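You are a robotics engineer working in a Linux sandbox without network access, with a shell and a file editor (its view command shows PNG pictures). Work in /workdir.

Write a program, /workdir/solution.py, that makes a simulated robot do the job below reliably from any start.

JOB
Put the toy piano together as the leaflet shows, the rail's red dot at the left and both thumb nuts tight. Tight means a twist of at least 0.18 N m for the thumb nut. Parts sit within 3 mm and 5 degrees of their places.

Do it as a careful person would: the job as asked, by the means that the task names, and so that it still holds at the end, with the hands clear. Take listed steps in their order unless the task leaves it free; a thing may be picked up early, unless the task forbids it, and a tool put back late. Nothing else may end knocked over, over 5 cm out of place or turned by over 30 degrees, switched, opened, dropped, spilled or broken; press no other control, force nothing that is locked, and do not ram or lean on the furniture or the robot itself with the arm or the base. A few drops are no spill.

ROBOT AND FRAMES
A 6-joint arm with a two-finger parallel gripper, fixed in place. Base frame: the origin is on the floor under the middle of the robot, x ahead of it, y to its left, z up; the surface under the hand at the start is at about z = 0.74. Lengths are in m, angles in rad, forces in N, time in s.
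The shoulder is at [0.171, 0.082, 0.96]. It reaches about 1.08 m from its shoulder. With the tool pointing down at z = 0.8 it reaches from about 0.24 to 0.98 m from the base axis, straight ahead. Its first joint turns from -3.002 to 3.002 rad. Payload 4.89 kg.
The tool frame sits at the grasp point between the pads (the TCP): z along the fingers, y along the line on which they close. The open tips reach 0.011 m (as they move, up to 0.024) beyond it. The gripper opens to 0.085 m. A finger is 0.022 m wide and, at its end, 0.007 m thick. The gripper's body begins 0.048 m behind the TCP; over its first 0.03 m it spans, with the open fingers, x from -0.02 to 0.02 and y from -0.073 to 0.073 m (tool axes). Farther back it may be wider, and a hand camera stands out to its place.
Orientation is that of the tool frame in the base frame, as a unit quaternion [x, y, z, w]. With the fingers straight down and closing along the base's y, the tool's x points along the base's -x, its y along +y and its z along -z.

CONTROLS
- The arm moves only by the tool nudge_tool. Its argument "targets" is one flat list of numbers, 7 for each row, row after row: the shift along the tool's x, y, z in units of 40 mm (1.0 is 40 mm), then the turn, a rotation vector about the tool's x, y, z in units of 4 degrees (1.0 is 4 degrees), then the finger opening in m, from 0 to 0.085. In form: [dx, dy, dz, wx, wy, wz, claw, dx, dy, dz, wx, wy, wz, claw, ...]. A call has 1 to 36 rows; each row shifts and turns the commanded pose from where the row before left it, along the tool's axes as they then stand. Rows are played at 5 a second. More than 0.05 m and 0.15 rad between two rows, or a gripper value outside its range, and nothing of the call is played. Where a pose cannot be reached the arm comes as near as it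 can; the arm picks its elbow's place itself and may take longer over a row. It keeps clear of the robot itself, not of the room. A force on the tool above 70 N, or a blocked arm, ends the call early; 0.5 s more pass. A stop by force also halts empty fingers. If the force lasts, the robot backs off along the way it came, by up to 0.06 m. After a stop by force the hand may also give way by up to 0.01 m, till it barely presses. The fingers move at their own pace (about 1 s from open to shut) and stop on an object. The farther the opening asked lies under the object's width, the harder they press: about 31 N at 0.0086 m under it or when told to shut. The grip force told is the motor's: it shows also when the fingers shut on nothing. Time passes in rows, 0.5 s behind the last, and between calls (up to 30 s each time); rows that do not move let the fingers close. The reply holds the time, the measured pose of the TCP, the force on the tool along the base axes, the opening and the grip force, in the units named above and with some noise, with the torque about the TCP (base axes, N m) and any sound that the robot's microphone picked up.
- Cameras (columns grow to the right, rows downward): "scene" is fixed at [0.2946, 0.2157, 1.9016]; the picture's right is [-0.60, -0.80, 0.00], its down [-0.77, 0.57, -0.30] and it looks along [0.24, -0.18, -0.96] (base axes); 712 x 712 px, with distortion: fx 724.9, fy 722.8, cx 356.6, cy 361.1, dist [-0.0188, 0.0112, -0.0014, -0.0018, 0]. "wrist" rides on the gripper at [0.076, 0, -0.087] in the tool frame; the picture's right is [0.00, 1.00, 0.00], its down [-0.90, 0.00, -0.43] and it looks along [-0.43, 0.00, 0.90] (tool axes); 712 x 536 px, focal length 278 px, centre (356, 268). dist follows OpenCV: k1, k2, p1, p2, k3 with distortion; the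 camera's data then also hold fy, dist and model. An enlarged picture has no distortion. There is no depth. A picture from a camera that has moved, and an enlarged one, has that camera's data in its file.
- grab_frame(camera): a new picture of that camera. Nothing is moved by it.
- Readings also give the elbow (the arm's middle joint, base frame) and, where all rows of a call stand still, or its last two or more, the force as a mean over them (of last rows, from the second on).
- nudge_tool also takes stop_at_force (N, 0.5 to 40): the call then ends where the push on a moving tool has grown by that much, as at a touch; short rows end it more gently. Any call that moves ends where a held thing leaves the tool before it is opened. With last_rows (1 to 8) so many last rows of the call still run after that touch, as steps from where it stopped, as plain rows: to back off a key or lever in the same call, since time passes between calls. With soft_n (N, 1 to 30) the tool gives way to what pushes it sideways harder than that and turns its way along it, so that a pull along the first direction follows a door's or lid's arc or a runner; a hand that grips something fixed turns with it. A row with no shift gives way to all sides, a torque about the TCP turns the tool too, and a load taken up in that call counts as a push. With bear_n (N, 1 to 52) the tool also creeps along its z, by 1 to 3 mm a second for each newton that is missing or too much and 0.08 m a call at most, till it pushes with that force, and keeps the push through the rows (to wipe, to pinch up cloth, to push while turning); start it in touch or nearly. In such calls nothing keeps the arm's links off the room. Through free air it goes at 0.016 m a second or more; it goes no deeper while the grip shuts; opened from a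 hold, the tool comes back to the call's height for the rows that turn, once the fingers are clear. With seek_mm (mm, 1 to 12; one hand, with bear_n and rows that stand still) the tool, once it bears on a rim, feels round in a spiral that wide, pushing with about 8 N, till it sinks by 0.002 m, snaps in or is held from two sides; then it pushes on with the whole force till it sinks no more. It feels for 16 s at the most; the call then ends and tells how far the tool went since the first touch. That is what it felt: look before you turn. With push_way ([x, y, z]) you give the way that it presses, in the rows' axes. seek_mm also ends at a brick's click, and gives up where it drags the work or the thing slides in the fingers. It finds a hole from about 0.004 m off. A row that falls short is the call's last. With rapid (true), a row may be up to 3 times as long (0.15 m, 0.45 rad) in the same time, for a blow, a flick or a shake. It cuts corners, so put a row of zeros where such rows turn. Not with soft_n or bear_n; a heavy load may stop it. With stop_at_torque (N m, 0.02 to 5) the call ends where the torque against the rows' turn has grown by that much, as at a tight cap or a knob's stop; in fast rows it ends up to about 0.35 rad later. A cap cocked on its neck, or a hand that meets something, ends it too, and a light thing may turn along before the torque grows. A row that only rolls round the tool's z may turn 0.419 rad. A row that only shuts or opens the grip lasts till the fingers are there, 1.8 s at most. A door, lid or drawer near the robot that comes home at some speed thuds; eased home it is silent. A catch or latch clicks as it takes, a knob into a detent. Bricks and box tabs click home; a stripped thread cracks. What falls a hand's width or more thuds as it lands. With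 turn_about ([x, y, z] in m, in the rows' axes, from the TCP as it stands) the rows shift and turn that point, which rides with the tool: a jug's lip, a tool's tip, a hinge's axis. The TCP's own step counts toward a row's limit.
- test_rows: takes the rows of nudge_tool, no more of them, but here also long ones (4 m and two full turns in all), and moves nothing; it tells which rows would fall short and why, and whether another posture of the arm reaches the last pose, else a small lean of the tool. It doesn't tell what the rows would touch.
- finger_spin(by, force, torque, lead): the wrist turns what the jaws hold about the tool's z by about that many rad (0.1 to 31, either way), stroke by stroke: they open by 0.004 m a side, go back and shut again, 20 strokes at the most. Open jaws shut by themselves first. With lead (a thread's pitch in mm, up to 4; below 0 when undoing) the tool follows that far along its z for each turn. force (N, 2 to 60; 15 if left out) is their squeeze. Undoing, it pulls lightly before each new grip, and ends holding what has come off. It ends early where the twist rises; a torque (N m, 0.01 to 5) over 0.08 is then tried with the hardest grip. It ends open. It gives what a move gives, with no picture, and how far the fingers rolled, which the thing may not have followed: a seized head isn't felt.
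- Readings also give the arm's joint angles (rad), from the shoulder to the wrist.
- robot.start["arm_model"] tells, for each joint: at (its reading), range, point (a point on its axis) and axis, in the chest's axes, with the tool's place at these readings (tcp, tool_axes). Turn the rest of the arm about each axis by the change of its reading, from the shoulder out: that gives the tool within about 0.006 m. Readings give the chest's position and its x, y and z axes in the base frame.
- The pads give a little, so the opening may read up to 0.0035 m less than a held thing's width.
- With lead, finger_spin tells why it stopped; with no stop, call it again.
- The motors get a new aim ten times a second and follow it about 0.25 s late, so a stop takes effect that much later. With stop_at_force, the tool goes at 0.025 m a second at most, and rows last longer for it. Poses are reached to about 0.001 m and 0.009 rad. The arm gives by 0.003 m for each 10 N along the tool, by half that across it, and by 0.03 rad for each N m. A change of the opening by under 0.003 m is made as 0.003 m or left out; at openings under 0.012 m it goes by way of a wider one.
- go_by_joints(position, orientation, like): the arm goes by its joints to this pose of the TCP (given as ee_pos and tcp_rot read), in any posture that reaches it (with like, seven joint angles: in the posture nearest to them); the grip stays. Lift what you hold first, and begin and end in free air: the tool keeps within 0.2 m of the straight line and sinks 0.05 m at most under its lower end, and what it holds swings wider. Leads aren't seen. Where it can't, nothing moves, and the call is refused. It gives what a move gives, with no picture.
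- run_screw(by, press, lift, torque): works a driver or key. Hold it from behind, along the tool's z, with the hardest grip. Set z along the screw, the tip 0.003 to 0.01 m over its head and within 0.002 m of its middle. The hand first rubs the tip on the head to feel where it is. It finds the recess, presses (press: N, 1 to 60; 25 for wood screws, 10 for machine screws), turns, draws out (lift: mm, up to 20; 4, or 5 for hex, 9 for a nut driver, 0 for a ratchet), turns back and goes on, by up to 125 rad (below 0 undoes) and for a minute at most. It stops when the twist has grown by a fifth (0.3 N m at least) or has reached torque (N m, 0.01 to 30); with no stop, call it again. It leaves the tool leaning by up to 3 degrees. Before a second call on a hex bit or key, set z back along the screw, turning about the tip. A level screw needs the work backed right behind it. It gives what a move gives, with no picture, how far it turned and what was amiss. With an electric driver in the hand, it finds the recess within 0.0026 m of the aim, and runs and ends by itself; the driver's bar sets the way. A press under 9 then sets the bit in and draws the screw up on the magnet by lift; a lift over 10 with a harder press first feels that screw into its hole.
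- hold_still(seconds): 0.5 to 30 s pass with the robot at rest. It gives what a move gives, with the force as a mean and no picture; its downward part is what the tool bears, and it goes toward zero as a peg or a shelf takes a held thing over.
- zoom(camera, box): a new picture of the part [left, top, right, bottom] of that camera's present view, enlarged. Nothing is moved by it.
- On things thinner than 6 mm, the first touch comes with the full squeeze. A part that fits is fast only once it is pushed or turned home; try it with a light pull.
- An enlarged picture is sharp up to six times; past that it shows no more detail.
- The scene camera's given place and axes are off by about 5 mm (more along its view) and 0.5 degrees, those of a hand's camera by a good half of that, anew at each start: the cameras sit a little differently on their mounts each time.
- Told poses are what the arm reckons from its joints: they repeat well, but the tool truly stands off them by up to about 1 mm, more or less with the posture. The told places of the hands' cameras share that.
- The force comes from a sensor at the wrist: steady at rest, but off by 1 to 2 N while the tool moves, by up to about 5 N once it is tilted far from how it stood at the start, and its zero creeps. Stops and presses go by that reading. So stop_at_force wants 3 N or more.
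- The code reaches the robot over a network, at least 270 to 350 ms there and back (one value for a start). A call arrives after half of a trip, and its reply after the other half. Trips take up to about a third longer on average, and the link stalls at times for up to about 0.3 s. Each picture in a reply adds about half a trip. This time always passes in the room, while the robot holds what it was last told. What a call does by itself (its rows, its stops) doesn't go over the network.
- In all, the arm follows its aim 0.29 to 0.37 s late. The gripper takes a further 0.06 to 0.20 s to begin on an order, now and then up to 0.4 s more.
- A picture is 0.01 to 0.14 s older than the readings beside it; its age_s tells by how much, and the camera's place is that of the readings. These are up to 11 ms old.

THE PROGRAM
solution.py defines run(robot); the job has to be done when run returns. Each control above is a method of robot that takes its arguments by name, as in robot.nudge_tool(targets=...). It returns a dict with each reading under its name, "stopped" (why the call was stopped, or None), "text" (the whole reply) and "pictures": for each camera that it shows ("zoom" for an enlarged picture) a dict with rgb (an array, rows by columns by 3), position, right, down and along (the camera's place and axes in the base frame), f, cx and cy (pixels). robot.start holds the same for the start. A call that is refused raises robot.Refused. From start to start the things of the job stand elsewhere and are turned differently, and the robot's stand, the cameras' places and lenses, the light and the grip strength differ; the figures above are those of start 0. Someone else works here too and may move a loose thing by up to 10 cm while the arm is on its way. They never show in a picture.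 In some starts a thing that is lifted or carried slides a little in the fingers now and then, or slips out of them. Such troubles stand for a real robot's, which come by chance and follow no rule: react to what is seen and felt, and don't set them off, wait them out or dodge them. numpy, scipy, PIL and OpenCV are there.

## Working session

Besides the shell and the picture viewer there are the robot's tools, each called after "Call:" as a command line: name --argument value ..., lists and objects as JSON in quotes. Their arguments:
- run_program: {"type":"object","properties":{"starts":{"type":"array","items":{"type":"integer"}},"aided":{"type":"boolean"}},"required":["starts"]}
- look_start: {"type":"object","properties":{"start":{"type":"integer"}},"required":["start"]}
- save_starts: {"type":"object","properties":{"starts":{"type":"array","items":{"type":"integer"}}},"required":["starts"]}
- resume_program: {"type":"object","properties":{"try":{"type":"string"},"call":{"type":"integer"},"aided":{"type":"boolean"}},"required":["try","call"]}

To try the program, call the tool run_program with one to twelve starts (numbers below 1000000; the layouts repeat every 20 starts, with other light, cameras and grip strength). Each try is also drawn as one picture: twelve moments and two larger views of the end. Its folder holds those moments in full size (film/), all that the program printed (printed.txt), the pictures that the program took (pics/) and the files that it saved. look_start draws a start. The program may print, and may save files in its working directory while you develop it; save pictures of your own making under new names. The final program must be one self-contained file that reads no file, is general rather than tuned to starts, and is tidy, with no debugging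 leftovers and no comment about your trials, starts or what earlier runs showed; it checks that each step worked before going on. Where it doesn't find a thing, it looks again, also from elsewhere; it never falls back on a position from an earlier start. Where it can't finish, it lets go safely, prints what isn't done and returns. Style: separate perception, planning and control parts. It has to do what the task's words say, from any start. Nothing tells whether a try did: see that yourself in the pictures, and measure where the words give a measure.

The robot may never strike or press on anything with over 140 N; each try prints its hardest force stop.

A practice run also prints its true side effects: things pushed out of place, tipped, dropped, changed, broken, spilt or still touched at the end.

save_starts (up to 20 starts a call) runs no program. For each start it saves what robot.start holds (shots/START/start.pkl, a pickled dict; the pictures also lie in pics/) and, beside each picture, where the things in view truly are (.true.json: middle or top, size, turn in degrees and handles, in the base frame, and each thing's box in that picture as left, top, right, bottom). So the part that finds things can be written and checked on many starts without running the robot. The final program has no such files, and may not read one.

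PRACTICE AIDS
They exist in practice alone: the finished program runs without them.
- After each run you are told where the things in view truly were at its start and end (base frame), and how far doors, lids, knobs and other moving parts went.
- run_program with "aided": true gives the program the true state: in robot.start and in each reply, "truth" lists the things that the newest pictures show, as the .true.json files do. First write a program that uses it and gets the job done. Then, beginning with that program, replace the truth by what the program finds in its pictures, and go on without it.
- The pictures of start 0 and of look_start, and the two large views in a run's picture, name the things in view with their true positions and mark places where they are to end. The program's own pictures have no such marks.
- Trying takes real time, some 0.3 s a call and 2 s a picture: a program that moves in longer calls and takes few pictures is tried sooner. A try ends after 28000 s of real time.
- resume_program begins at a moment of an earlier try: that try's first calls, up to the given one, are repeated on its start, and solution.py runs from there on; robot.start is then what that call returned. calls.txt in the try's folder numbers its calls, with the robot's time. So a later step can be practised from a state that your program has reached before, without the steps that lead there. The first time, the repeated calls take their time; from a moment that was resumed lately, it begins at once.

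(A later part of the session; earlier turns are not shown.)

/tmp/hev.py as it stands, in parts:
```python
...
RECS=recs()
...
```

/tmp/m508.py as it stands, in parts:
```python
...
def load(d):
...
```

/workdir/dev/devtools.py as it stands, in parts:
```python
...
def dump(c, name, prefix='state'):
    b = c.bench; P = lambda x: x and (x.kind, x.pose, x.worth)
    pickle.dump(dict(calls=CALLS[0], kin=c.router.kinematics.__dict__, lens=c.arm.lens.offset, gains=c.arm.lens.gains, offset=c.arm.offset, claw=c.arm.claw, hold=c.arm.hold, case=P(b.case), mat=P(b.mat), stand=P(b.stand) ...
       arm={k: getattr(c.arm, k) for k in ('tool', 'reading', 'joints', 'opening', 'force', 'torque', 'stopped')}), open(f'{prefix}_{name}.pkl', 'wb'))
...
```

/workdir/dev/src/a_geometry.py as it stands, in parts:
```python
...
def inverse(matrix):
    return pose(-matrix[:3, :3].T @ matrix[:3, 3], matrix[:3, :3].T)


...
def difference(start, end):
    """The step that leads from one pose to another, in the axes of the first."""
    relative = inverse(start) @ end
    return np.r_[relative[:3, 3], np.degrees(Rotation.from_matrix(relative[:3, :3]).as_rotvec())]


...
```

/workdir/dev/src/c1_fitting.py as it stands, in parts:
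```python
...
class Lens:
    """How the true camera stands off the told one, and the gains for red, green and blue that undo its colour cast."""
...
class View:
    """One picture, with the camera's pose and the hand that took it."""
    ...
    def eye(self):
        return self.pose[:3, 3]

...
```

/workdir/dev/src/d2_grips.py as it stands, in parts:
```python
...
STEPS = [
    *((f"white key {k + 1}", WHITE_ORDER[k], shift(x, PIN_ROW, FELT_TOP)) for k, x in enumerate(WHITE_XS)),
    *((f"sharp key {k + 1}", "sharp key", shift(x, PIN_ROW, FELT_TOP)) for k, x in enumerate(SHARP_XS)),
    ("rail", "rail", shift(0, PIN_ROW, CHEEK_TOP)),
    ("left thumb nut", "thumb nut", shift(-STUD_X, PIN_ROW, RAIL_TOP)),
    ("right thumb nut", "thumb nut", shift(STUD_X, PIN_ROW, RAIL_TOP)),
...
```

View /tmp/o.png

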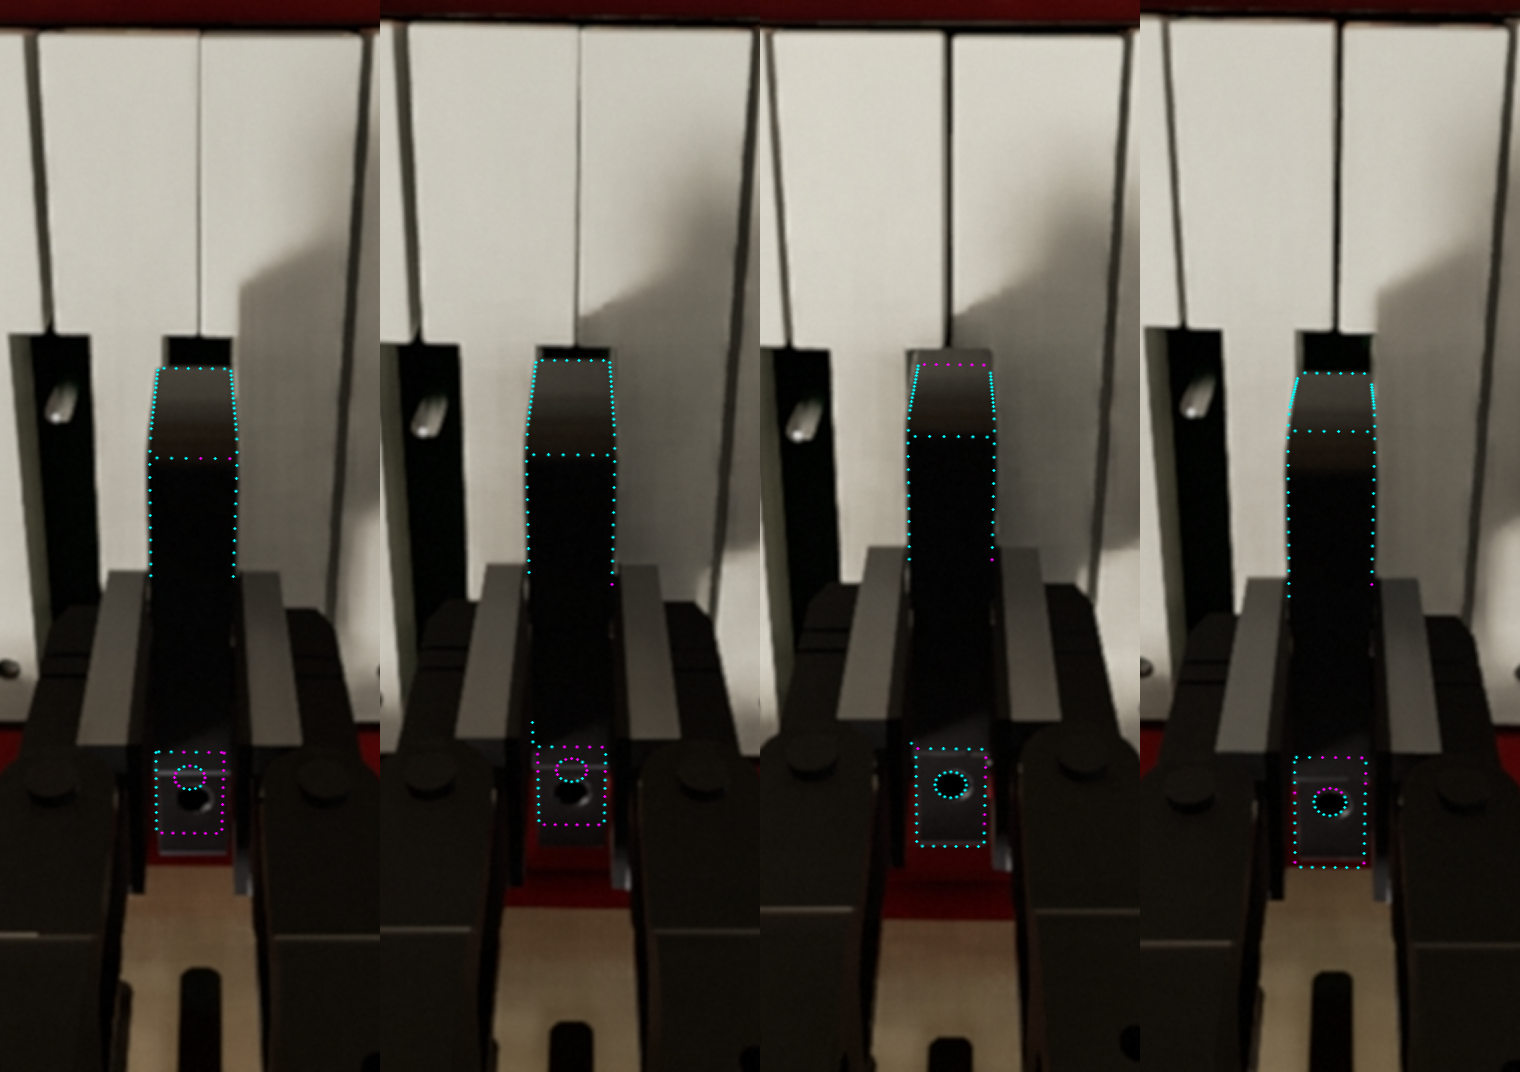

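View /tmp/o2.png

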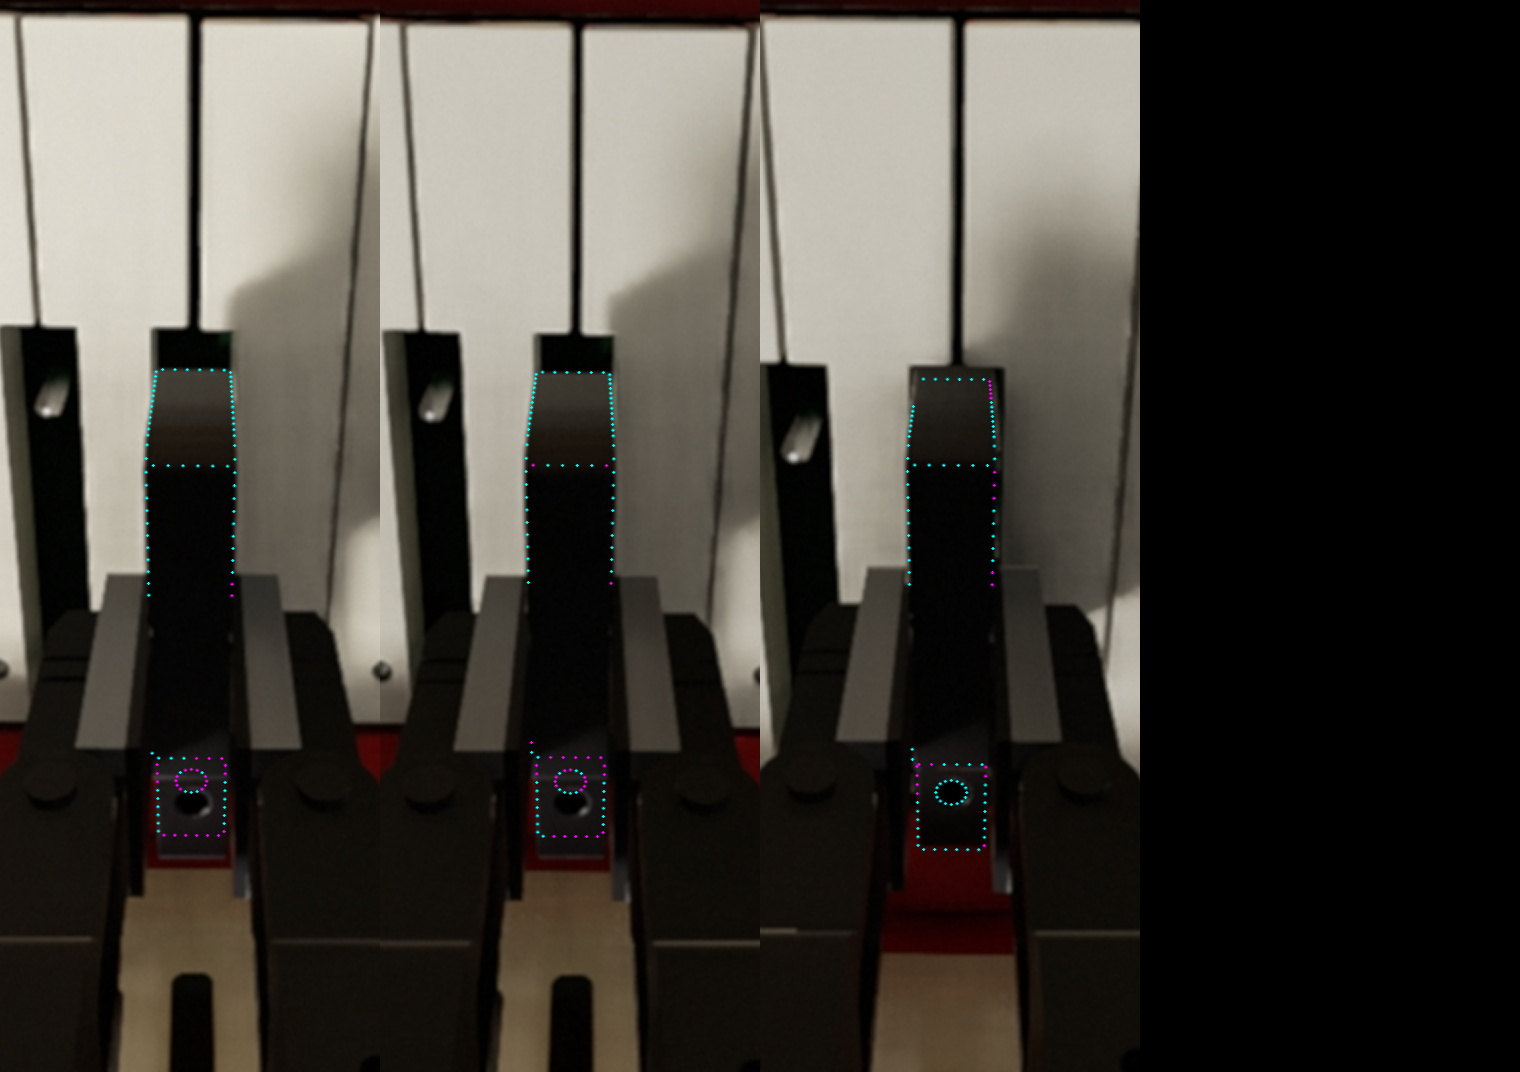

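```bash
cd /workdir/dev; cat > /tmp/sset.py <<'E'
import os; os.environ['OMP_NUM_THREADS']='1'; os.environ['OPENBLAS_NUM_THREADS']='1'
import sys; sys.path.insert(0,'/tmp')
from hev import *
def scan(run):
    C,M,o,g,f=RECS[run]; out=[]; lens=Lens()
    tools={}
    for c in f:
        d=json.load(open(f[c][:-4]+'.json')); d['rgb']=None; tools[c]=View(d,6,lens).tool
    for k in range(14):
        _,kind,place=STEPS[k]; seat=C@place; cs=[]
        for c,t in tools.items():
            L=inverse(seat)@t
            if abs(L[0,3])<5 and -105<L[1,3]<10 and 20<L[2,3]<74 and L[2,2]<-.93: cs.append((c,L[:3,3].round(1),round(L[1,0])))
        out.append(cs)
    return out
if __name__=='__main__':
    R={run:scan(run) for run in RECS}; pickle.dump(R,open('/tmp/sset.pkl','wb'))
    for run,o in R.items(): print(run,[len(x) for x in o[8:13]],'lens',difference(np.eye(4),RECS[run][2]).round(1))
E
time python3 /tmp/sset.py
```

```text
039_start440 [3, 2, 9, 2, 2] lens [ 1.5 -0.5  2.5 -0.3 -0.2 -0. ]
039_start441 [2, 2, 3, 2, 2] lens [ 0.1 -3.4 -2.8  0.3  0.1  0.2]
039_start442 [2, 2, 3, 2, 3] lens [ 0.4 -2.4  3.9  0.1  0.1  0.1]
039_start443 [2, 3, 3, 2, 2] lens [ 2.4  2.  -4.5 -0.4 -0.2  0.3]
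039_start444 [2, 2, 7, 2, 5] lens [ 0.3  2.2 -7.2  0.   0.  -0.2]
039_start445 [3, 3, 3, 2, 2] lens [ 0.2 -2.   1.3  0.1 -0.2  0.1]
039_start446 [2, 2, 3, 2, 2] lens [-0.1 -2.  -1.7 -0.  -0.  -0.1]
039_start447 [2, 2, 4, 2, 2] lens [-1.4  1.8  3.3 -0.1 -0.1 -0.3]
039_start448 [2, 2, 3, 2, 2] lens [ 0.3 -1.7 -3.7 -0.2 -0.   0.1]
039_start449 [2, 2, 3, 2, 2] lens [-3.4 -0.7  2.4 -0.3  0.1  0.1]
039_start455 [2, 3, 3, 2, 2] lens [ 1.4  1.1 -2.9 -0.4  0.1  0.4]
039_start456 [2, 5, 3, 3, 5] lens [ 2.7  0.5 -4.9 -0.4 -0.   0. ]
040_start450 [2, 2, 3, 2, 2] lens [ 1.   0.7  0.2  0.1 -0.  -0.1]
040_start451 [2, 3, 3, 2, 2] lens [ 0.4 -5.4  1.7 -0.8  0.1 -0.1]
040_start452 [3, 3, 3, 18, 2] lens [-0.2 -2.  -0.1 -0.1 -0.1  0.2]
040_start453 [2, 2, 4, 2, 2] lens [-0.4  1.5  0.8 -0.2 -0.3  0.4]
040_start454 [2, 2, 3, 2, 2] lens [-4.2 -3.3 -1.5  0.  -0.  -0.5]
040_start457 [2, 4, 3, 2, 2] lens [-0.9  0.2 -8.3  0.3  0.1  0.2]
040_start458 [2, 2, 3, 2, 2] lens [-2.4 -0.5 -2.1 -0.2 -0.4  0.5]
040_start459 [2, 4, 3, 2, 2] lens [ 2.   1.1  0.3 -0.3  0.3 -0.3]
040_start460 [2, 2, 3, 2, 2] lens [-1.4 -2.3  4.4 -0.1  0.  -0. ]
040_start461 [2, 2, 3, 2, 2] lens [-0.7 -0.2 -0.7  0.   0.1  0.3]
040_start462 [2, 4, 3, 2, 2] lens [-3.  -2.3  4.6 -0.3  0.2  0. ]
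040_start463 [2, 2, 3, 2, 3] lens [ 1.5 -1.2 -0.4 -0.2  0.1 -0.3]
042_start500 [2, 2, 4, 2, 2] lens [ 1.8 -1.   0.3 -0.7 -0.1  0. ]
042_start501 [2, 2, 3, 2, 2] lens [ 2.4  2.9  2.4 -0.2 -0.1 -0.3]
042_start502 [2, 2, 3, 2, 2] lens [ 0.  -2.5 -0.5 -0.2 -0.1 -0.2]
042_start503 [2, 2, 3, 2, 2] lens [-0.5  0.9  3.7 -0.3  0.2 -0.1]
042_start504 [6, 3, 3, 2, 2] lens [-1.8 -3.4  4.8 -0.5  0.2 -0.1]
042_start505 [2, 2, 3, 2, 3] lens [ 0.2 -0.   2.4 -0.2 -0.1 -0.2]
042_start506 [2, 2, 4, 5, 2] lens [ 1.3  0.7 -4.  -0.1  0.1  0.1]
042_start507 [2, 2, 4, 2, 2] lens [ 1.7 -0.6 -0.1  0.2  0.5 -0.3]
042_start509 [2, 2, 3, 5, 2] lens [ 1.4  0.9 -5.4 -0.4  0.2 -0. ]
042_start510 [2, 2, 3, 2, 2] lens [-3.5 -1.2 -1.   0.1 -0.  -0.2]
042_start511 [2, 3, 3, 3, 2] lens [ 1.7 -2.  -8.8 -0.6  0.1  0.1]
043_start508 [2, 2, 3, 2, 2] lens [-0.2 -1.3 -6.8 -0.2  0.   0.4]
043_start512 [3, 6, 7, 2, 2] lens [ 1.6 -2.6  3.  -0.1  0.   0.4]
043_start513 [2, 2, 3, 2, 2] lens [-2.5 -3.6  1.7 -0.4  0.2  0.1]
043_start514 [2, 2, 3, 2, 2] lens [-1.2 -2.2 -2.7 -0.2 -0.   0.2]
043_start515 [2, 18, 11, 2, 2] lens [ 0.5 -0.8 -4.8  0.1 -0.2  0.1]
043_start516 [2, 2, 3, 2, 3] lens [-0.9  1.3 -1.5 -0.  -0.  -0.1]
043_start517 [2, 2, 3, 4, 3] lens [-1.3  1.2  5.6 -0.4 -0.2  0.4]
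043_start518 [2, 2, 3, 2, 2] lens [-1.6 -4.5  1.1 -0.3 -0.   0.2]
043_start519 [2, 2, 51, 3, 2] lens [ 1.4 -3.  -6.1 -0.4  0.1 -0.4]
043_start528 [2, 2, 3, 3, 2] lens [ 3.1 -0.1 -0.1 -0.   0.3  0.3]
043_start543 [3, 4, 3, 2, 2] lens [ 2.  -0.8  7.  -0.  -0.2  0.2]
043_start564 [2, 2, 4, 2, 2] lens [ 2.1  1.  -1.7 -0.2  0.3 -0.2]
real	0m7.033s
user	0m3.215s
sys	0m0.398s
```

```bash
cd /workdir/dev; ls -la src ../backup | head -50; wc -l src/* ../solution.py; diff -r src ../backup/src_12 && echo same
```

```text
../backup:
total 56
drwxr-xr-x 14 agent agent 4096 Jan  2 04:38 .
drwxr-xr-x  8 agent agent 4096 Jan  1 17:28 ..
drwxr-xr-x  2 agent agent 4096 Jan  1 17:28 src_01
drwxr-xr-x  2 agent agent 4096 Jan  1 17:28 src_02
drwxr-xr-x  2 agent agent 4096 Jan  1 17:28 src_03
drwxr-xr-x  2 agent agent 4096 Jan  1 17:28 src_04
drwxr-xr-x  2 agent agent 4096 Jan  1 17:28 src_05
drwxr-xr-x  2 agent agent 4096 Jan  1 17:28 src_06
drwxr-xr-x  2 agent agent 4096 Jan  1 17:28 src_07
drwxr-xr-x  2 agent agent 4096 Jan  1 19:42 src_08
drwxr-xr-x  2 agent agent 4096 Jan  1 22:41 src_09
drwxr-xr-x  2 agent agent 4096 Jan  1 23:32 src_10
drwxr-xr-x  2 agent agent 4096 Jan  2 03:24 src_11
drwxr-xr-x  2 agent agent 4096 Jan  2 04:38 src_12

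src:
total 144
drwxr-xr-x 2 agent agent  4096 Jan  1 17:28 .
drwxr-xr-x 3 agent agent  4096 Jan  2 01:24 ..
-rw-r--r-- 1 agent agent  7140 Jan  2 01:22 a_geometry.py
-rw-r--r-- 1 agent agent  7422 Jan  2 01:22 b_models.py
-rw-r--r-- 1 agent agent 12362 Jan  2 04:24 c1_fitting.py
-rw-r--r-- 1 agent agent 22759 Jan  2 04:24 c2_finding.py
-rw-r--r-- 1 agent agent  6733 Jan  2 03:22 c3_strays.py
-rw-r--r-- 1 agent agent  9830 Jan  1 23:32 d1_routes.py
-rw-r--r-- 1 agent agent 22509 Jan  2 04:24 d2_grips.py
-rw-r--r-- 1 agent agent  7602 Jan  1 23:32 e_control.py
-rw-r--r-- 1 agent agent 25610 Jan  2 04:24 f_job.py
   182 src/a_geometry.py
   171 src/b_models.py
   233 src/c1_fitting.py
   463 src/c2_finding.py
   113 src/c3_strays.py
   201 src/d1_routes.py
   409 src/d2_grips.py
   150 src/e_control.py
   520 src/f_job.py
  2417 ../solution.py
  4859 total
same
```

```bash
cd /workdir/dev; cat src/f_job.py
```

```text
class Carrier:
    """Takes the hand, and the part in it, about the bench."""

    def __init__(self, robot):
        self.arm, self.router = Arm(robot), Router(Kinematics(robot.start))
        self.bench, self.load, self.width = Bench(), None, None

    @property
    def held(self):
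        """The load where it is now."""
        return Body(self.load.kind, self.arm.tool @ self.load.pose)

    def gauge(self, claw=None):
        """A function that tells the clearance of the hand, as it is or opened to claw, and of its load at a pose."""
        opening = self.width if self.load else self.arm.opening if claw is None else claw
        return functools.partial(self.router.room, opening=opening, obstacles=self.bench.obstacles(), load=self.load)

    def try_to_go(self, target, claw=None):
        """Tells whether there was a route that the arm could follow."""
        arm = self.arm
        rooms = [self.gauge()] if claw is None or abs(claw - arm.opening) < 2 else [self.gauge(), self.gauge(claw)]
        legs = self.router.route(arm.tool, arm.joints, target, rooms, self.bench.obstacles())
        arrived = legs and arm.travel(legs, 0.7 if self.load else 1.0, claw)
        if legs and arm.stopped:
            raise Setback(f"stopped on the way: {arm.stopped}")
        return bool(arrived)

    def go(self, target, claw=None):
        if not self.try_to_go(target, claw):
            raise Setback("there is no route")

    def rise(self, height, pace):
        """Tells whether nothing was in the way."""
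        arm = self.arm
        leg = self.router.lift(arm.tool, arm.joints, arm.tool[2, 3] + height, self.gauge())
        return leg is not None and arm.travel([leg], pace)

    def photograph(self, points):
        """An enlarged view of the points."""
        return self.arm.photograph(framing(self.arm.tool, points), self.width)

    def view_from_afar(self, point, distance, facing, lean):
        """Brings the camera to bear on a point, that way or else from the robot's side. Tells whether it could."""
        outward, obstacles = self.router.kinematics.bearing(point), self.bench.obstacles()
        ways = ((facing, lean), (facing + 20, lean), (outward, 8), (outward, 18), (outward, 30))
        tools = (aimed(point, distance + farther, *way) for way in ways for farther in (0, 45, 90))
        return any(self.router.room(tool, FULL_OPENING, obstacles, enough=25) >= 25
                   and self.try_to_go(tool, FULL_OPENING) for tool in tools)

    def views_around(self, points, distance, ways):
        """Enlarged views of the points from each way (degrees aside from the player's side, lean) that is open."""
        middle, facing = (points.min(axis=0) + points.max(axis=0)) / 2, heading(self.bench.case.pose[:3, 1])
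        views = [self.photograph(points) for aside, lean in ways
                 if self.view_from_afar(middle, distance, facing + aside, lean)]
        if not views:
            raise Setback("the camera can't be brought to bear")
        return views


# =============================================================================
# The job: looking for the parts, fitting them, and what to do after a setback.
# =============================================================================

class Scout:
    """Looks for things and keeps the bench up to date."""

    STATIONS = [(x, y, 0) for y, xs in ((-230, (-390, -130, 130, 390)), (-80, (480, 240, -240, -480)),
                                        (70, (-390, -190, 190, 390))) for x in xs]
    THREE_SIDES = ((0, 0), (-60, 28), (60, 28))
    FIVE_SIDES = ((-100, 22), (-40, 28), (0, 0), (40, 28), (100, 22))
    CALIBRATION_WAYS = ((0, 5), (-65, 10), (0, 28), (65, 10), (0, -17))

    def __init__(self, carrier):
        self.carrier, self.arm, self.bench = carrier, carrier.arm, carrier.bench
        self.survey_ways = itertools.cycle(((0, -5), (45, 8), (-45, 8)))

    def spot_case(self):
        """The case as seen from high up, or None."""
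        views = []
        for bearing in (-25, -70, 20, 65):
            if self.carrier.view_from_afar(carry(turn(Z, bearing), (650, 0, TABLE_HEIGHT)), 600, bearing, -5):
                views.append(self.arm.photograph())
                case = find_case(views)
                if case:
                    return case
        return None

    def find_piano(self):
        """Measures the case, and the lens with it, from five sides."""
        bench, lens = self.bench, self.arm.lens
        for _ in range(3):
            lens.offset = np.eye(4)
            bench.case = self.spot_case()
            if bench.case:
                views = self.carrier.views_around(bench.case.corners, 280, self.CALIBRATION_WAYS)
                bench.case = calibrate(bench.case, views, lens)
                note("case", merit(bench.case, views, ()), difference(np.eye(4), lens.offset))
                if merit(bench.case, views, ()) > 0.6:
                    return
        raise Setback("the piano's case wasn't found")

    def follow_piano(self):
        """Finds where the piano stands now; a light push is enough to shift it."""
        bench = self.bench
        views = self.carrier.views_around(bench.case.corners, 280, self.THREE_SIDES)
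        for shoved in (False, True):
            piano = relocate(bench.piano, views) if shoved else bench.piano
            piano = search(piano, views, bench.loose, (2, 2, 0.3, 0.02, 0.02, 1), pose(piano.middle), 3)
            note("piano", piano.worth, difference(bench.case.pose, piano.pose))
            if piano.worth > LIKELY:
                bench.case = Body("case", piano.pose)
                return
        raise Setback("the piano isn't where it was")

    def survey(self):
        """Looks over the whole bench for the loose parts, each time from another side.

        Then looks closely at the doubtful ones, and where a part was that no longer shows anywhere.
        """
        bench, views = self.bench, []
        aside, lean = next(self.survey_ways)
        for station in carry(bench.case.pose, self.STATIONS):
            if self.carrier.view_from_afar(station, 330, heading(bench.case.pose[:3, 1]) + aside, lean):
                views.append(self.arm.photograph(CLEAR_VIEW))
        if bench.mat is None:
            balance(self.arm.lens, views, bench.case)
            bench.mat = find_mat(views, bench.case)
        if bench.mat is None:
            raise Setback("the mat wasn't found")
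        known = list(bench.loose)
        self.update(known, Chart(bench.case.pose, (-580, 580), (-340, 170), 1.5), views)
        for body in known:
            if bench.missing(family_of(body.kind)) > 0 and not any(overlap(body, other) for other in bench.loose):
                bench.loose.append(Body(body.kind, body.pose))
        for body in list(bench.loose):
            if body in bench.loose and doubtful(body):
                self.inspect(body.middle, 45)
        bench.stand = bench.stand or first(stand for body in bench.loose for stand in with_stand(body))

    def inspect(self, point, radius):
        """Looks closely, from five sides, at what lies within radius of a point."""
        bench = self.bench
        ground = bench.case.pose @ pose(carry(inverse(bench.case.pose), point) * (1, 1, 0))
        near = [body for body in bench.loose if np.linalg.norm((body.middle - point)[:2]) < radius]
        scene = np.vstack([carry(ground, prism(ring(0, 0, radius + 30), [10], 2))] + [body.corners for body in near])
        views = self.carrier.views_around(scene, 155 + radius, self.FIVE_SIDES)
        span = (-radius - 70, radius + 70)
        self.update(near, Chart(ground, span, span, 1.5), views, closely=len(views) > 2)

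    def comb(self):
        """Inspects the piano and then the whole bench, until nothing is missing."""
        for point in carry(self.bench.case.pose, [(0, -30, 0), *sorted(self.STATIONS, key=np.linalg.norm)]):
            if not self.bench.complete:
                self.inspect(point, 110)

    def update(self, bodies, chart, views, closely=False):
        """Checks the known bodies against the views, then searches the chart for the missing and the doubtful."""
        bench, doubts = self.bench, []
        for body in bodies:
            bench.loose.remove(body)
            near = best_views(body.middle, views, bench.solids(), 3)
            seen = bench.witness(near).recheck(body) if near else body
            if seen:
                (doubts if doubtful(seen) else bench.loose).append(seen)
        for family in FAMILIES:
            count = bench.missing(family)
            if count > 0:
                others = bench.solids(without=[bench.stand] * ("music rest" in family.kinds))
                believed = [body for body in doubts if body.kind in family.kinds]
                found = find_parts(family, count, chart, views, bench.mat, others, believed)
                if closely and sum(body.worth > family.sure for body in found) < count:
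                    found = credible(found + self.find_strays(family, chart, views, found), others)[:count]
                    found = [body for body in found if body.worth > 0.55]
                bench.loose += found
                note("found", len(found), "of", count, *[(b.kind[:5], b.worth, carry(inverse(bench.case.pose), b.middle).round(), b.pose[2, :3]) for b in found if count < 2 or doubtful(b)])

    def find_strays(self, family, chart, views, found):
        """Looks for a part of the family that lies anyhow, apart from those that were found beyond doubt."""
        bench = self.bench
        sure = [body for body in found if body.worth > family.sure]
        kinds = bench.absent([body.kind for body in sure]) & set(family.kinds)
        known = sure + [thing for thing in bench.obstacles() if thing.kind != "leaflet"]
        cloud = EdgeCloud(chart, 150 if chart.covers(bench.case.middle) else 80, views, known, family.hue)
        return find_stray(family, sorted(kinds), cloud, Witness(views, bench.solids() + sure, bench.mat))

    def look_at_seat(self, kind, place):
        """The part at a seat as it is seen from here or, in doubt, from three sides; None if it isn't seen."""
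        bench = self.bench
        seat = bench.seat(kind, place)
        found = find_at_seat(seat, [self.carrier.photograph(seat.corners)], bench.solids())
        note("  check", found and (found.worth, difference(seat.pose, found.pose)))
        if found is None or not is_home(found, seat):
            self.follow_piano()
            seat = bench.seat(kind, place)
            found = find_at_seat(seat, self.carrier.views_around(seat.corners, 200, self.THREE_SIDES), bench.solids())
            note("  check again", found and (found.worth, difference(seat.pose, found.pose)))
        return found


class Fitter:
    """Takes parts and puts them in their places."""

    THREAD_PITCH, NUT_TORQUE = 1.0, 0.23
    AIMS = [carry(turn(Z, 137.5 * k), Y * np.sqrt(k) / 2) for k in range(16)]

    def __init__(self, carrier, scout):
        self.carrier, self.arm, self.bench, self.scout = carrier, carrier.arm, carrier.bench, scout
        self.planner = Planner(carrier.router, self.bench)
        self.scene = None

    def fetch(self, seat):
        """Ends holding a part for the seat. Keeps in scene the place where it last dealt with a part."""
        for _ in range(8):
            self.scene = None
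            move = self.planner.next_move(seat)
            if move is None:
                raise Setback(f"there is no {seat.kind} that can be taken")
            part, plan = move
            self.scene = part.middle
            if isinstance(plan, Drag):
                self.drag(part, plan)
                continue
            if not self.carrier.try_to_go(plan.tool @ shift(z=-Planner.STAND_OFF), plan.opening):
                self.planner.misses.append(plan.tool)
                continue
            view = self.carrier.photograph(part.corners)
            self.bench.loose.remove(part)
            seen = self.bench.witness([view]).recheck(part)
            note("seen", seen and (seen.kind, seen.worth, difference(part.pose, seen.pose)), plan.spot and plan.spot.pose[2, :3], plan.opening - plan.grip.width)
            if seen is None:
                self.planner.misses.append(plan.tool)
                raise Setback(f"the {part.kind} isn't where it was")
            same = min(alike(seen), key=lambda body: np.abs(difference(plan.body.pose, body.pose)[3:]).max())
            if not agree(same, plan.body, 10):
                self.bench.loose.append(seen)
                continue
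            self.take(same, plan.grip, same.pose @ inverse(plan.body.pose) @ plan.tool)
            if plan.spot is None:
                return
            self.set_down(plan.spot, measured=not plan.grip.rough)
        raise Setback(f"couldn't get hold of a {seat.kind}")

    def drag(self, part, plan):
        """Slides a part along under the shut fingertips, and sees where it has got to."""
        arm, carrier = self.arm, self.carrier
        carrier.go(raised(plan.tool, 35), 0)
        arm.feel(raised(plan.tool, 4), 4, 4)
        if not arm.feel(raised(plan.tool, -12), 3, 1):
            leg = between(arm.tool, pose(plan.way) @ arm.tool, int(np.linalg.norm(plan.way) / 3))
            arm.play(leg, bear_n=4, push_way=(-arm.tool[2, :3]).tolist())
        note("drag", plan.way, difference(plan.tool, arm.tool), arm.force)
        carrier.rise(50, 0.5)
        self.scout.inspect(part.middle + plan.way / 2, 70)

    def take(self, body, grip, tool):
        arm, carrier = self.arm, self.carrier
        if not arm.move(tool @ shift(z=-22), 0.6):
            self.give_up_on(tool, "the arm can't get there")
        arm.settle(tool @ shift(z=-22), 0.9)
        views, solids = [carrier.photograph(body.corners)], self.bench.solids()
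        still = fit(body, views, solids, (1.5, 1.5, 0.5, 0.5, 0.5, 1), 5)
        strength, share = support(still, views, solids)
        note("  still", strength, share, difference(body.pose, still.pose))
        if strength < 0.4 and share > 0.04:
            self.give_up_on(tool, f"the {body.kind} has been moved")
        if not arm.feel(tool, 8, 5):
            self.give_up_on(tool, "the fingers met something")
        arm.settle(tool, 0.9)
        off = difference(tool, arm.tool) * (1, 0, 1, 0, 1, 0)
        if not arm.grasp(grip.width, grip.rough):
            note("take", off, arm.opening - grip.width, arm.force)
            arm.grip(max(arm.opening, grip.width) + 8)
            self.give_up_on(tool, "the grip failed")
        note("take", grip.rough, off, arm.opening - grip.width, arm.force)
        carrier.load, carrier.width = Body(body.kind, inverse(grip.tool @ step(off))), grip.width
        if stands_over(self.bench.case, body.middle):
            self.ease_out(tool)
        if not carrier.rise(25, 0.3):
            raise Setback("the part can't be lifted")

    def ease_out(self, tool):
        """Lifts the load off the piano, unless it is caught there and would take the piano along."""
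        arm, force = self.arm, self.arm.force
        arm.feel(raised(tool, 20), 4, 2)
        note("  ease", arm.force - force)
        if arm.force[2] < min(force[2], 0) - 2:
            arm.move(tool, 0.2)
            self.let_go(4)
            self.give_up_on(tool, "the part is caught")

    def give_up_on(self, tool, why):
        """Backs away from a grip, which isn't tried again for this step."""
        self.planner.misses.append(tool)
        self.arm.move(self.arm.tool @ shift(z=-40), 0.5)
        raise Setback(why)

    def measure_load(self):
        """Finds how the load sits in the hand. Gives the view, which shows what is around the load too."""
        carrier = self.carrier
        around = box((-25, 25), (-25, 25), (-20, 0))
        view = carrier.photograph(np.vstack([carrier.held.corners + offset for offset in around]))
        held, pads = carrier.held, self.arm.tool @ shift(z=tip_reach(carrier.width) - 3)
        found = find_in_hand(held, view, self.bench.solids(), pads)
        note("  held", found.worth, difference(pads, found.pose @ inverse(held.pose) @ pads), self.arm.force)
        if max(found.worth, support(found, [view], self.bench.solids())[0]) < 0.4:
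            raise Setback(f"the {held.kind} isn't seen in the hand")
        carrier.load = Body(held.kind, inverse(self.arm.tool) @ found.pose)
        return view

    def measure_case(self, view):
        """Finds where the case stands now, as seen from the very posture in which the load goes in."""
        bench = self.bench
        others = [self.carrier.held, *bench.loose]
        frame = pose(self.carrier.held.middle, bench.case.pose[:3, :3])
        piano = search(bench.piano, [view], others, (1.2, 1.2, 0.3, 0.02, 0.02, 0.3), frame, 2)
        note("  case", *support(piano, [view], others), difference(frame, piano.pose @ inverse(bench.case.pose) @ frame))
        if support(piano, [view], others)[0] < 0.36:
            raise Setback("the case isn't where it was")
        bench.case = Body("case", piano.pose)

    def let_go(self, margin):
        """Opens the fingers by margin a side and draws them back."""
        arm, carrier = self.arm, self.carrier
        self.scene = carrier.held.middle
        arm.grip(carrier.width + 2 * margin)
        carrier.load = carrier.width = None
        arm.move(arm.tool @ shift(z=-45), 0.4)

    def set_down(self, spot, measured=True):
        """Leaves the load in the pose of spot, and sees how it has come to lie."""
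        arm, carrier = self.arm, self.carrier
        carrier.go(raised(spot.pose @ inverse(carrier.load.pose), 25))
        if measured:
            self.measure_load()
        tool = spot.pose @ inverse(carrier.load.pose)
        if arm.feel(raised(tool, 6), 4, 4):
            arm.feel(raised(tool, -2 if measured else -8), 4, 1)
        note("  down", difference(spot.pose, carrier.held.pose), arm.force)
        self.let_go(5)
        seen = self.bench.witness([carrier.photograph(spot.corners)]).recheck(spot)
        note("  lies", seen and (seen.kind, seen.worth, difference(spot.pose, seen.pose)))
        self.bench.loose += [seen] * bool(seen)
        if seen is None or seen.worth < 0.6 or not measured:
            self.scout.inspect(spot.middle, 45 + spot.shape.radius / 2)

    def put_aside(self):
        """Frees the hand: at a free spot if there is one, else on whatever is below."""
        arm, carrier = self.arm, self.carrier
        spot = self.planner.resting_place(carrier.held, Grip(inverse(carrier.load.pose), carrier.width))
        if spot and carrier.try_to_go(raised(spot.pose @ inverse(carrier.load.pose), 25)):
            self.set_down(spot, measured=False)
        else:
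            arm.feel(raised(arm.tool, -400), 4, 4)
            self.let_go(5)

    def lower_into(self, place):
        """Lowers the load onto its pins or into its slot, trying anew whenever it lands on an edge."""
        arm, carrier, bench = self.arm, self.carrier, self.bench
        way = INSERTIONS[carrier.load.kind]

        def over(*poise):
            return bench.case.pose @ place @ way.poised(*poise) @ inverse(carrier.load.pose)

        def heights():
            return carry(inverse(bench.case.pose @ place) @ carrier.held.pose, way.points)[:, 2]

        carrier.go(over(way.entry + 12))
        for attempt, aside in enumerate(self.AIMS):
            self.measure_case(self.measure_load())
            if heights().min() < way.entry - 1:
                arm.move(raised(arm.tool, way.entry + 1 - heights().min()), 0.3)
            start = over(way.entry, aside, (-1) ** attempt)
            if arm.feel(start, 6, 4):
                arm.settle(start, 0.5, carry(carrier.load.pose, way.points), 6)
                arm.feel(over(way.goal, aside), 4, 2)
                note("  low", carry(inverse(bench.case.pose @ place) @ carrier.held.pose, way.points) - way.points, arm.force, arm.torque)
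                if (heights() >= way.enough).any() and heights().mean() < way.entry - 3.6:
                    arm.feel(over(way.goal, aside), 8, 2)
                    note("  push", heights(), arm.force)
            if (heights() < way.enough).all():
                self.measure_load()
                note("  verify", heights())
                if (heights() < way.enough + 1 + 0.2 * attempt).all():
                    return
            arm.move(raised(arm.tool, max(3, way.entry + 3 - heights().min())), 0.3)
        raise Setback(f"the {carrier.load.kind} doesn't go in")

    def screw_down(self, nut, place):
        """Runs a nut down its stud in light strokes that spare the piano's back, and tightens it."""
        arm, carrier = self.arm, self.carrier
        seat, grip = self.bench.case.pose @ place, fitting_grips("thumb nut")[0]
        height, middle = difference(seat, nut.pose)[2], -10 * np.sign(place[0, 3])
        if carrier.load is None:
            carrier.go(raised(seat @ grip.tool, height + 35), grip.width + 8)
            self.bench.loose.remove(nut)
        self.scene, carrier.load, carrier.width = nut.middle, None, None

        def open_at(roll):
            tool = raised(seat @ grip.tool, max(0, height)) @ turn(Z, roll)
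            arm.grip(grip.width + 6)
            arm.move(tool)
            arm.settle(tool, 0.7, tries=2)

        for _ in range(20):
            open_at(middle - 30)
            ran_free = arm.strokes(4, 60, grip.width - 3, grip.width + 6.5, 0.13)
            note("  strokes", ran_free, height, difference(seat @ grip.tool, arm.tool), arm.opening, arm.force, arm.torque * 100)
            height -= self.THREAD_PITCH * (4 if ran_free else 2) / 6
            if not ran_free:
                open_at(middle - 20)
                if arm.tighten(grip.width, 42, self.NUT_TORQUE):
                    arm.grip(grip.width + 7)
                    carrier.rise(45, 0.4)
                    return
        open_at(0)
        arm.move(raised(seat @ grip.tool, 45), 0.4)
        raise Setback("the thumb nut doesn't get tight")


class Job:
    """The leaflet's steps in their order, each one checked and, after a setback, tried again."""

    TRIES = 12

    def __init__(self, robot):
        self.carrier = Carrier(robot)
        self.arm, self.bench = self.carrier.arm, self.carrier.bench
        self.scout = Scout(self.carrier)
        self.fitter = Fitter(self.carrier, self.scout)

    def take_stock(self, surveys):
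        for _ in range(surveys):
            self.scout.survey()
            if self.bench.complete:
                return

    def fit_part(self, kind, place):
        bench, fitter = self.bench, self.fitter
        started = first(part for part in bench.loose if on_stud(part, bench.seat(kind, place)))
        if not started:
            fitter.fetch(bench.seat(kind, raised(place, 12 * (kind == "thumb nut"))))
            fitter.lower_into(place)
        if kind == "thumb nut":
            fitter.screw_down(started or self.carrier.held, place)
        else:
            fitter.let_go(2.5)
        found = self.scout.look_at_seat(kind, place)
        if found is None or not is_home(found, bench.seat(kind, place)):
            bench.loose += [found] * bool(found)
            raise Setback(f"the {kind} isn't home")
        bench.add_seated(kind, place)

    def free_hand(self):
        """Puts down what is held. Tells where a part was last dealt with, if anywhere."""
        carrier = self.carrier
        if carrier.load and self.arm.hold is None:
            self.fitter.scene, carrier.load, carrier.width = carrier.held.middle, None, None
        carrier.rise(40, 0.4)
        if carrier.load:
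            self.fitter.put_aside()
        return self.fitter.scene

    def recover(self, thoroughly):
        scene = self.free_hand()
        self.scout.follow_piano()
        if scene is not None:
            self.scout.inspect(scene, 110)
        if scene is None or thoroughly or not self.bench.complete:
            self.take_stock(1)
        if thoroughly:
            self.scout.comb()

    def prepare(self, _attempt):
        self.scout.find_piano()
        self.take_stock(2)
        dump(self.carrier, "survey")

    def carry_out(self, name, kind, place):
        """Tells whether the step was done."""
        def action(attempt):
            if attempt:
                self.recover(thoroughly=attempt % 3 == 0)
            self.fit_part(kind, place)
            dump(self.carrier, len(self.bench.seated))

        note("==", name)
        self.fitter.planner.misses.clear()
        return persist(name, action, self.TRIES)

    def withdraw(self, _attempt):
        self.free_hand()
        self.carrier.rise(60, 0.6)


def persist(name, action, tries):
    """Calls action with the count of setbacks so far until it gets through. Tells whether it did.

    A fit or a plan that fails for want of usable data is a setback like any other.
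    """
    for attempt in range(tries):
        try:
            action(attempt)
            return True
        except (Setback, ValueError, cv2.error) as setback:
            print(f"Setback ({name}): {setback}")
            note("SETBACK", setback, *[traceback.format_exc()] * (not isinstance(setback, Setback)))
    return False


def run(robot):
    job = Job(robot)
    if persist("looking round", job.prepare, 3):
        for name, kind, place in STEPS:
            if not job.carry_out(name, kind, place):
                break
    persist("drawing back", job.withdraw, 3)
    left = [name for name, _, _ in STEPS[len(job.bench.seated):]]
    print("Not done: " + ", ".join(left) if left else "The piano is put together.")
```

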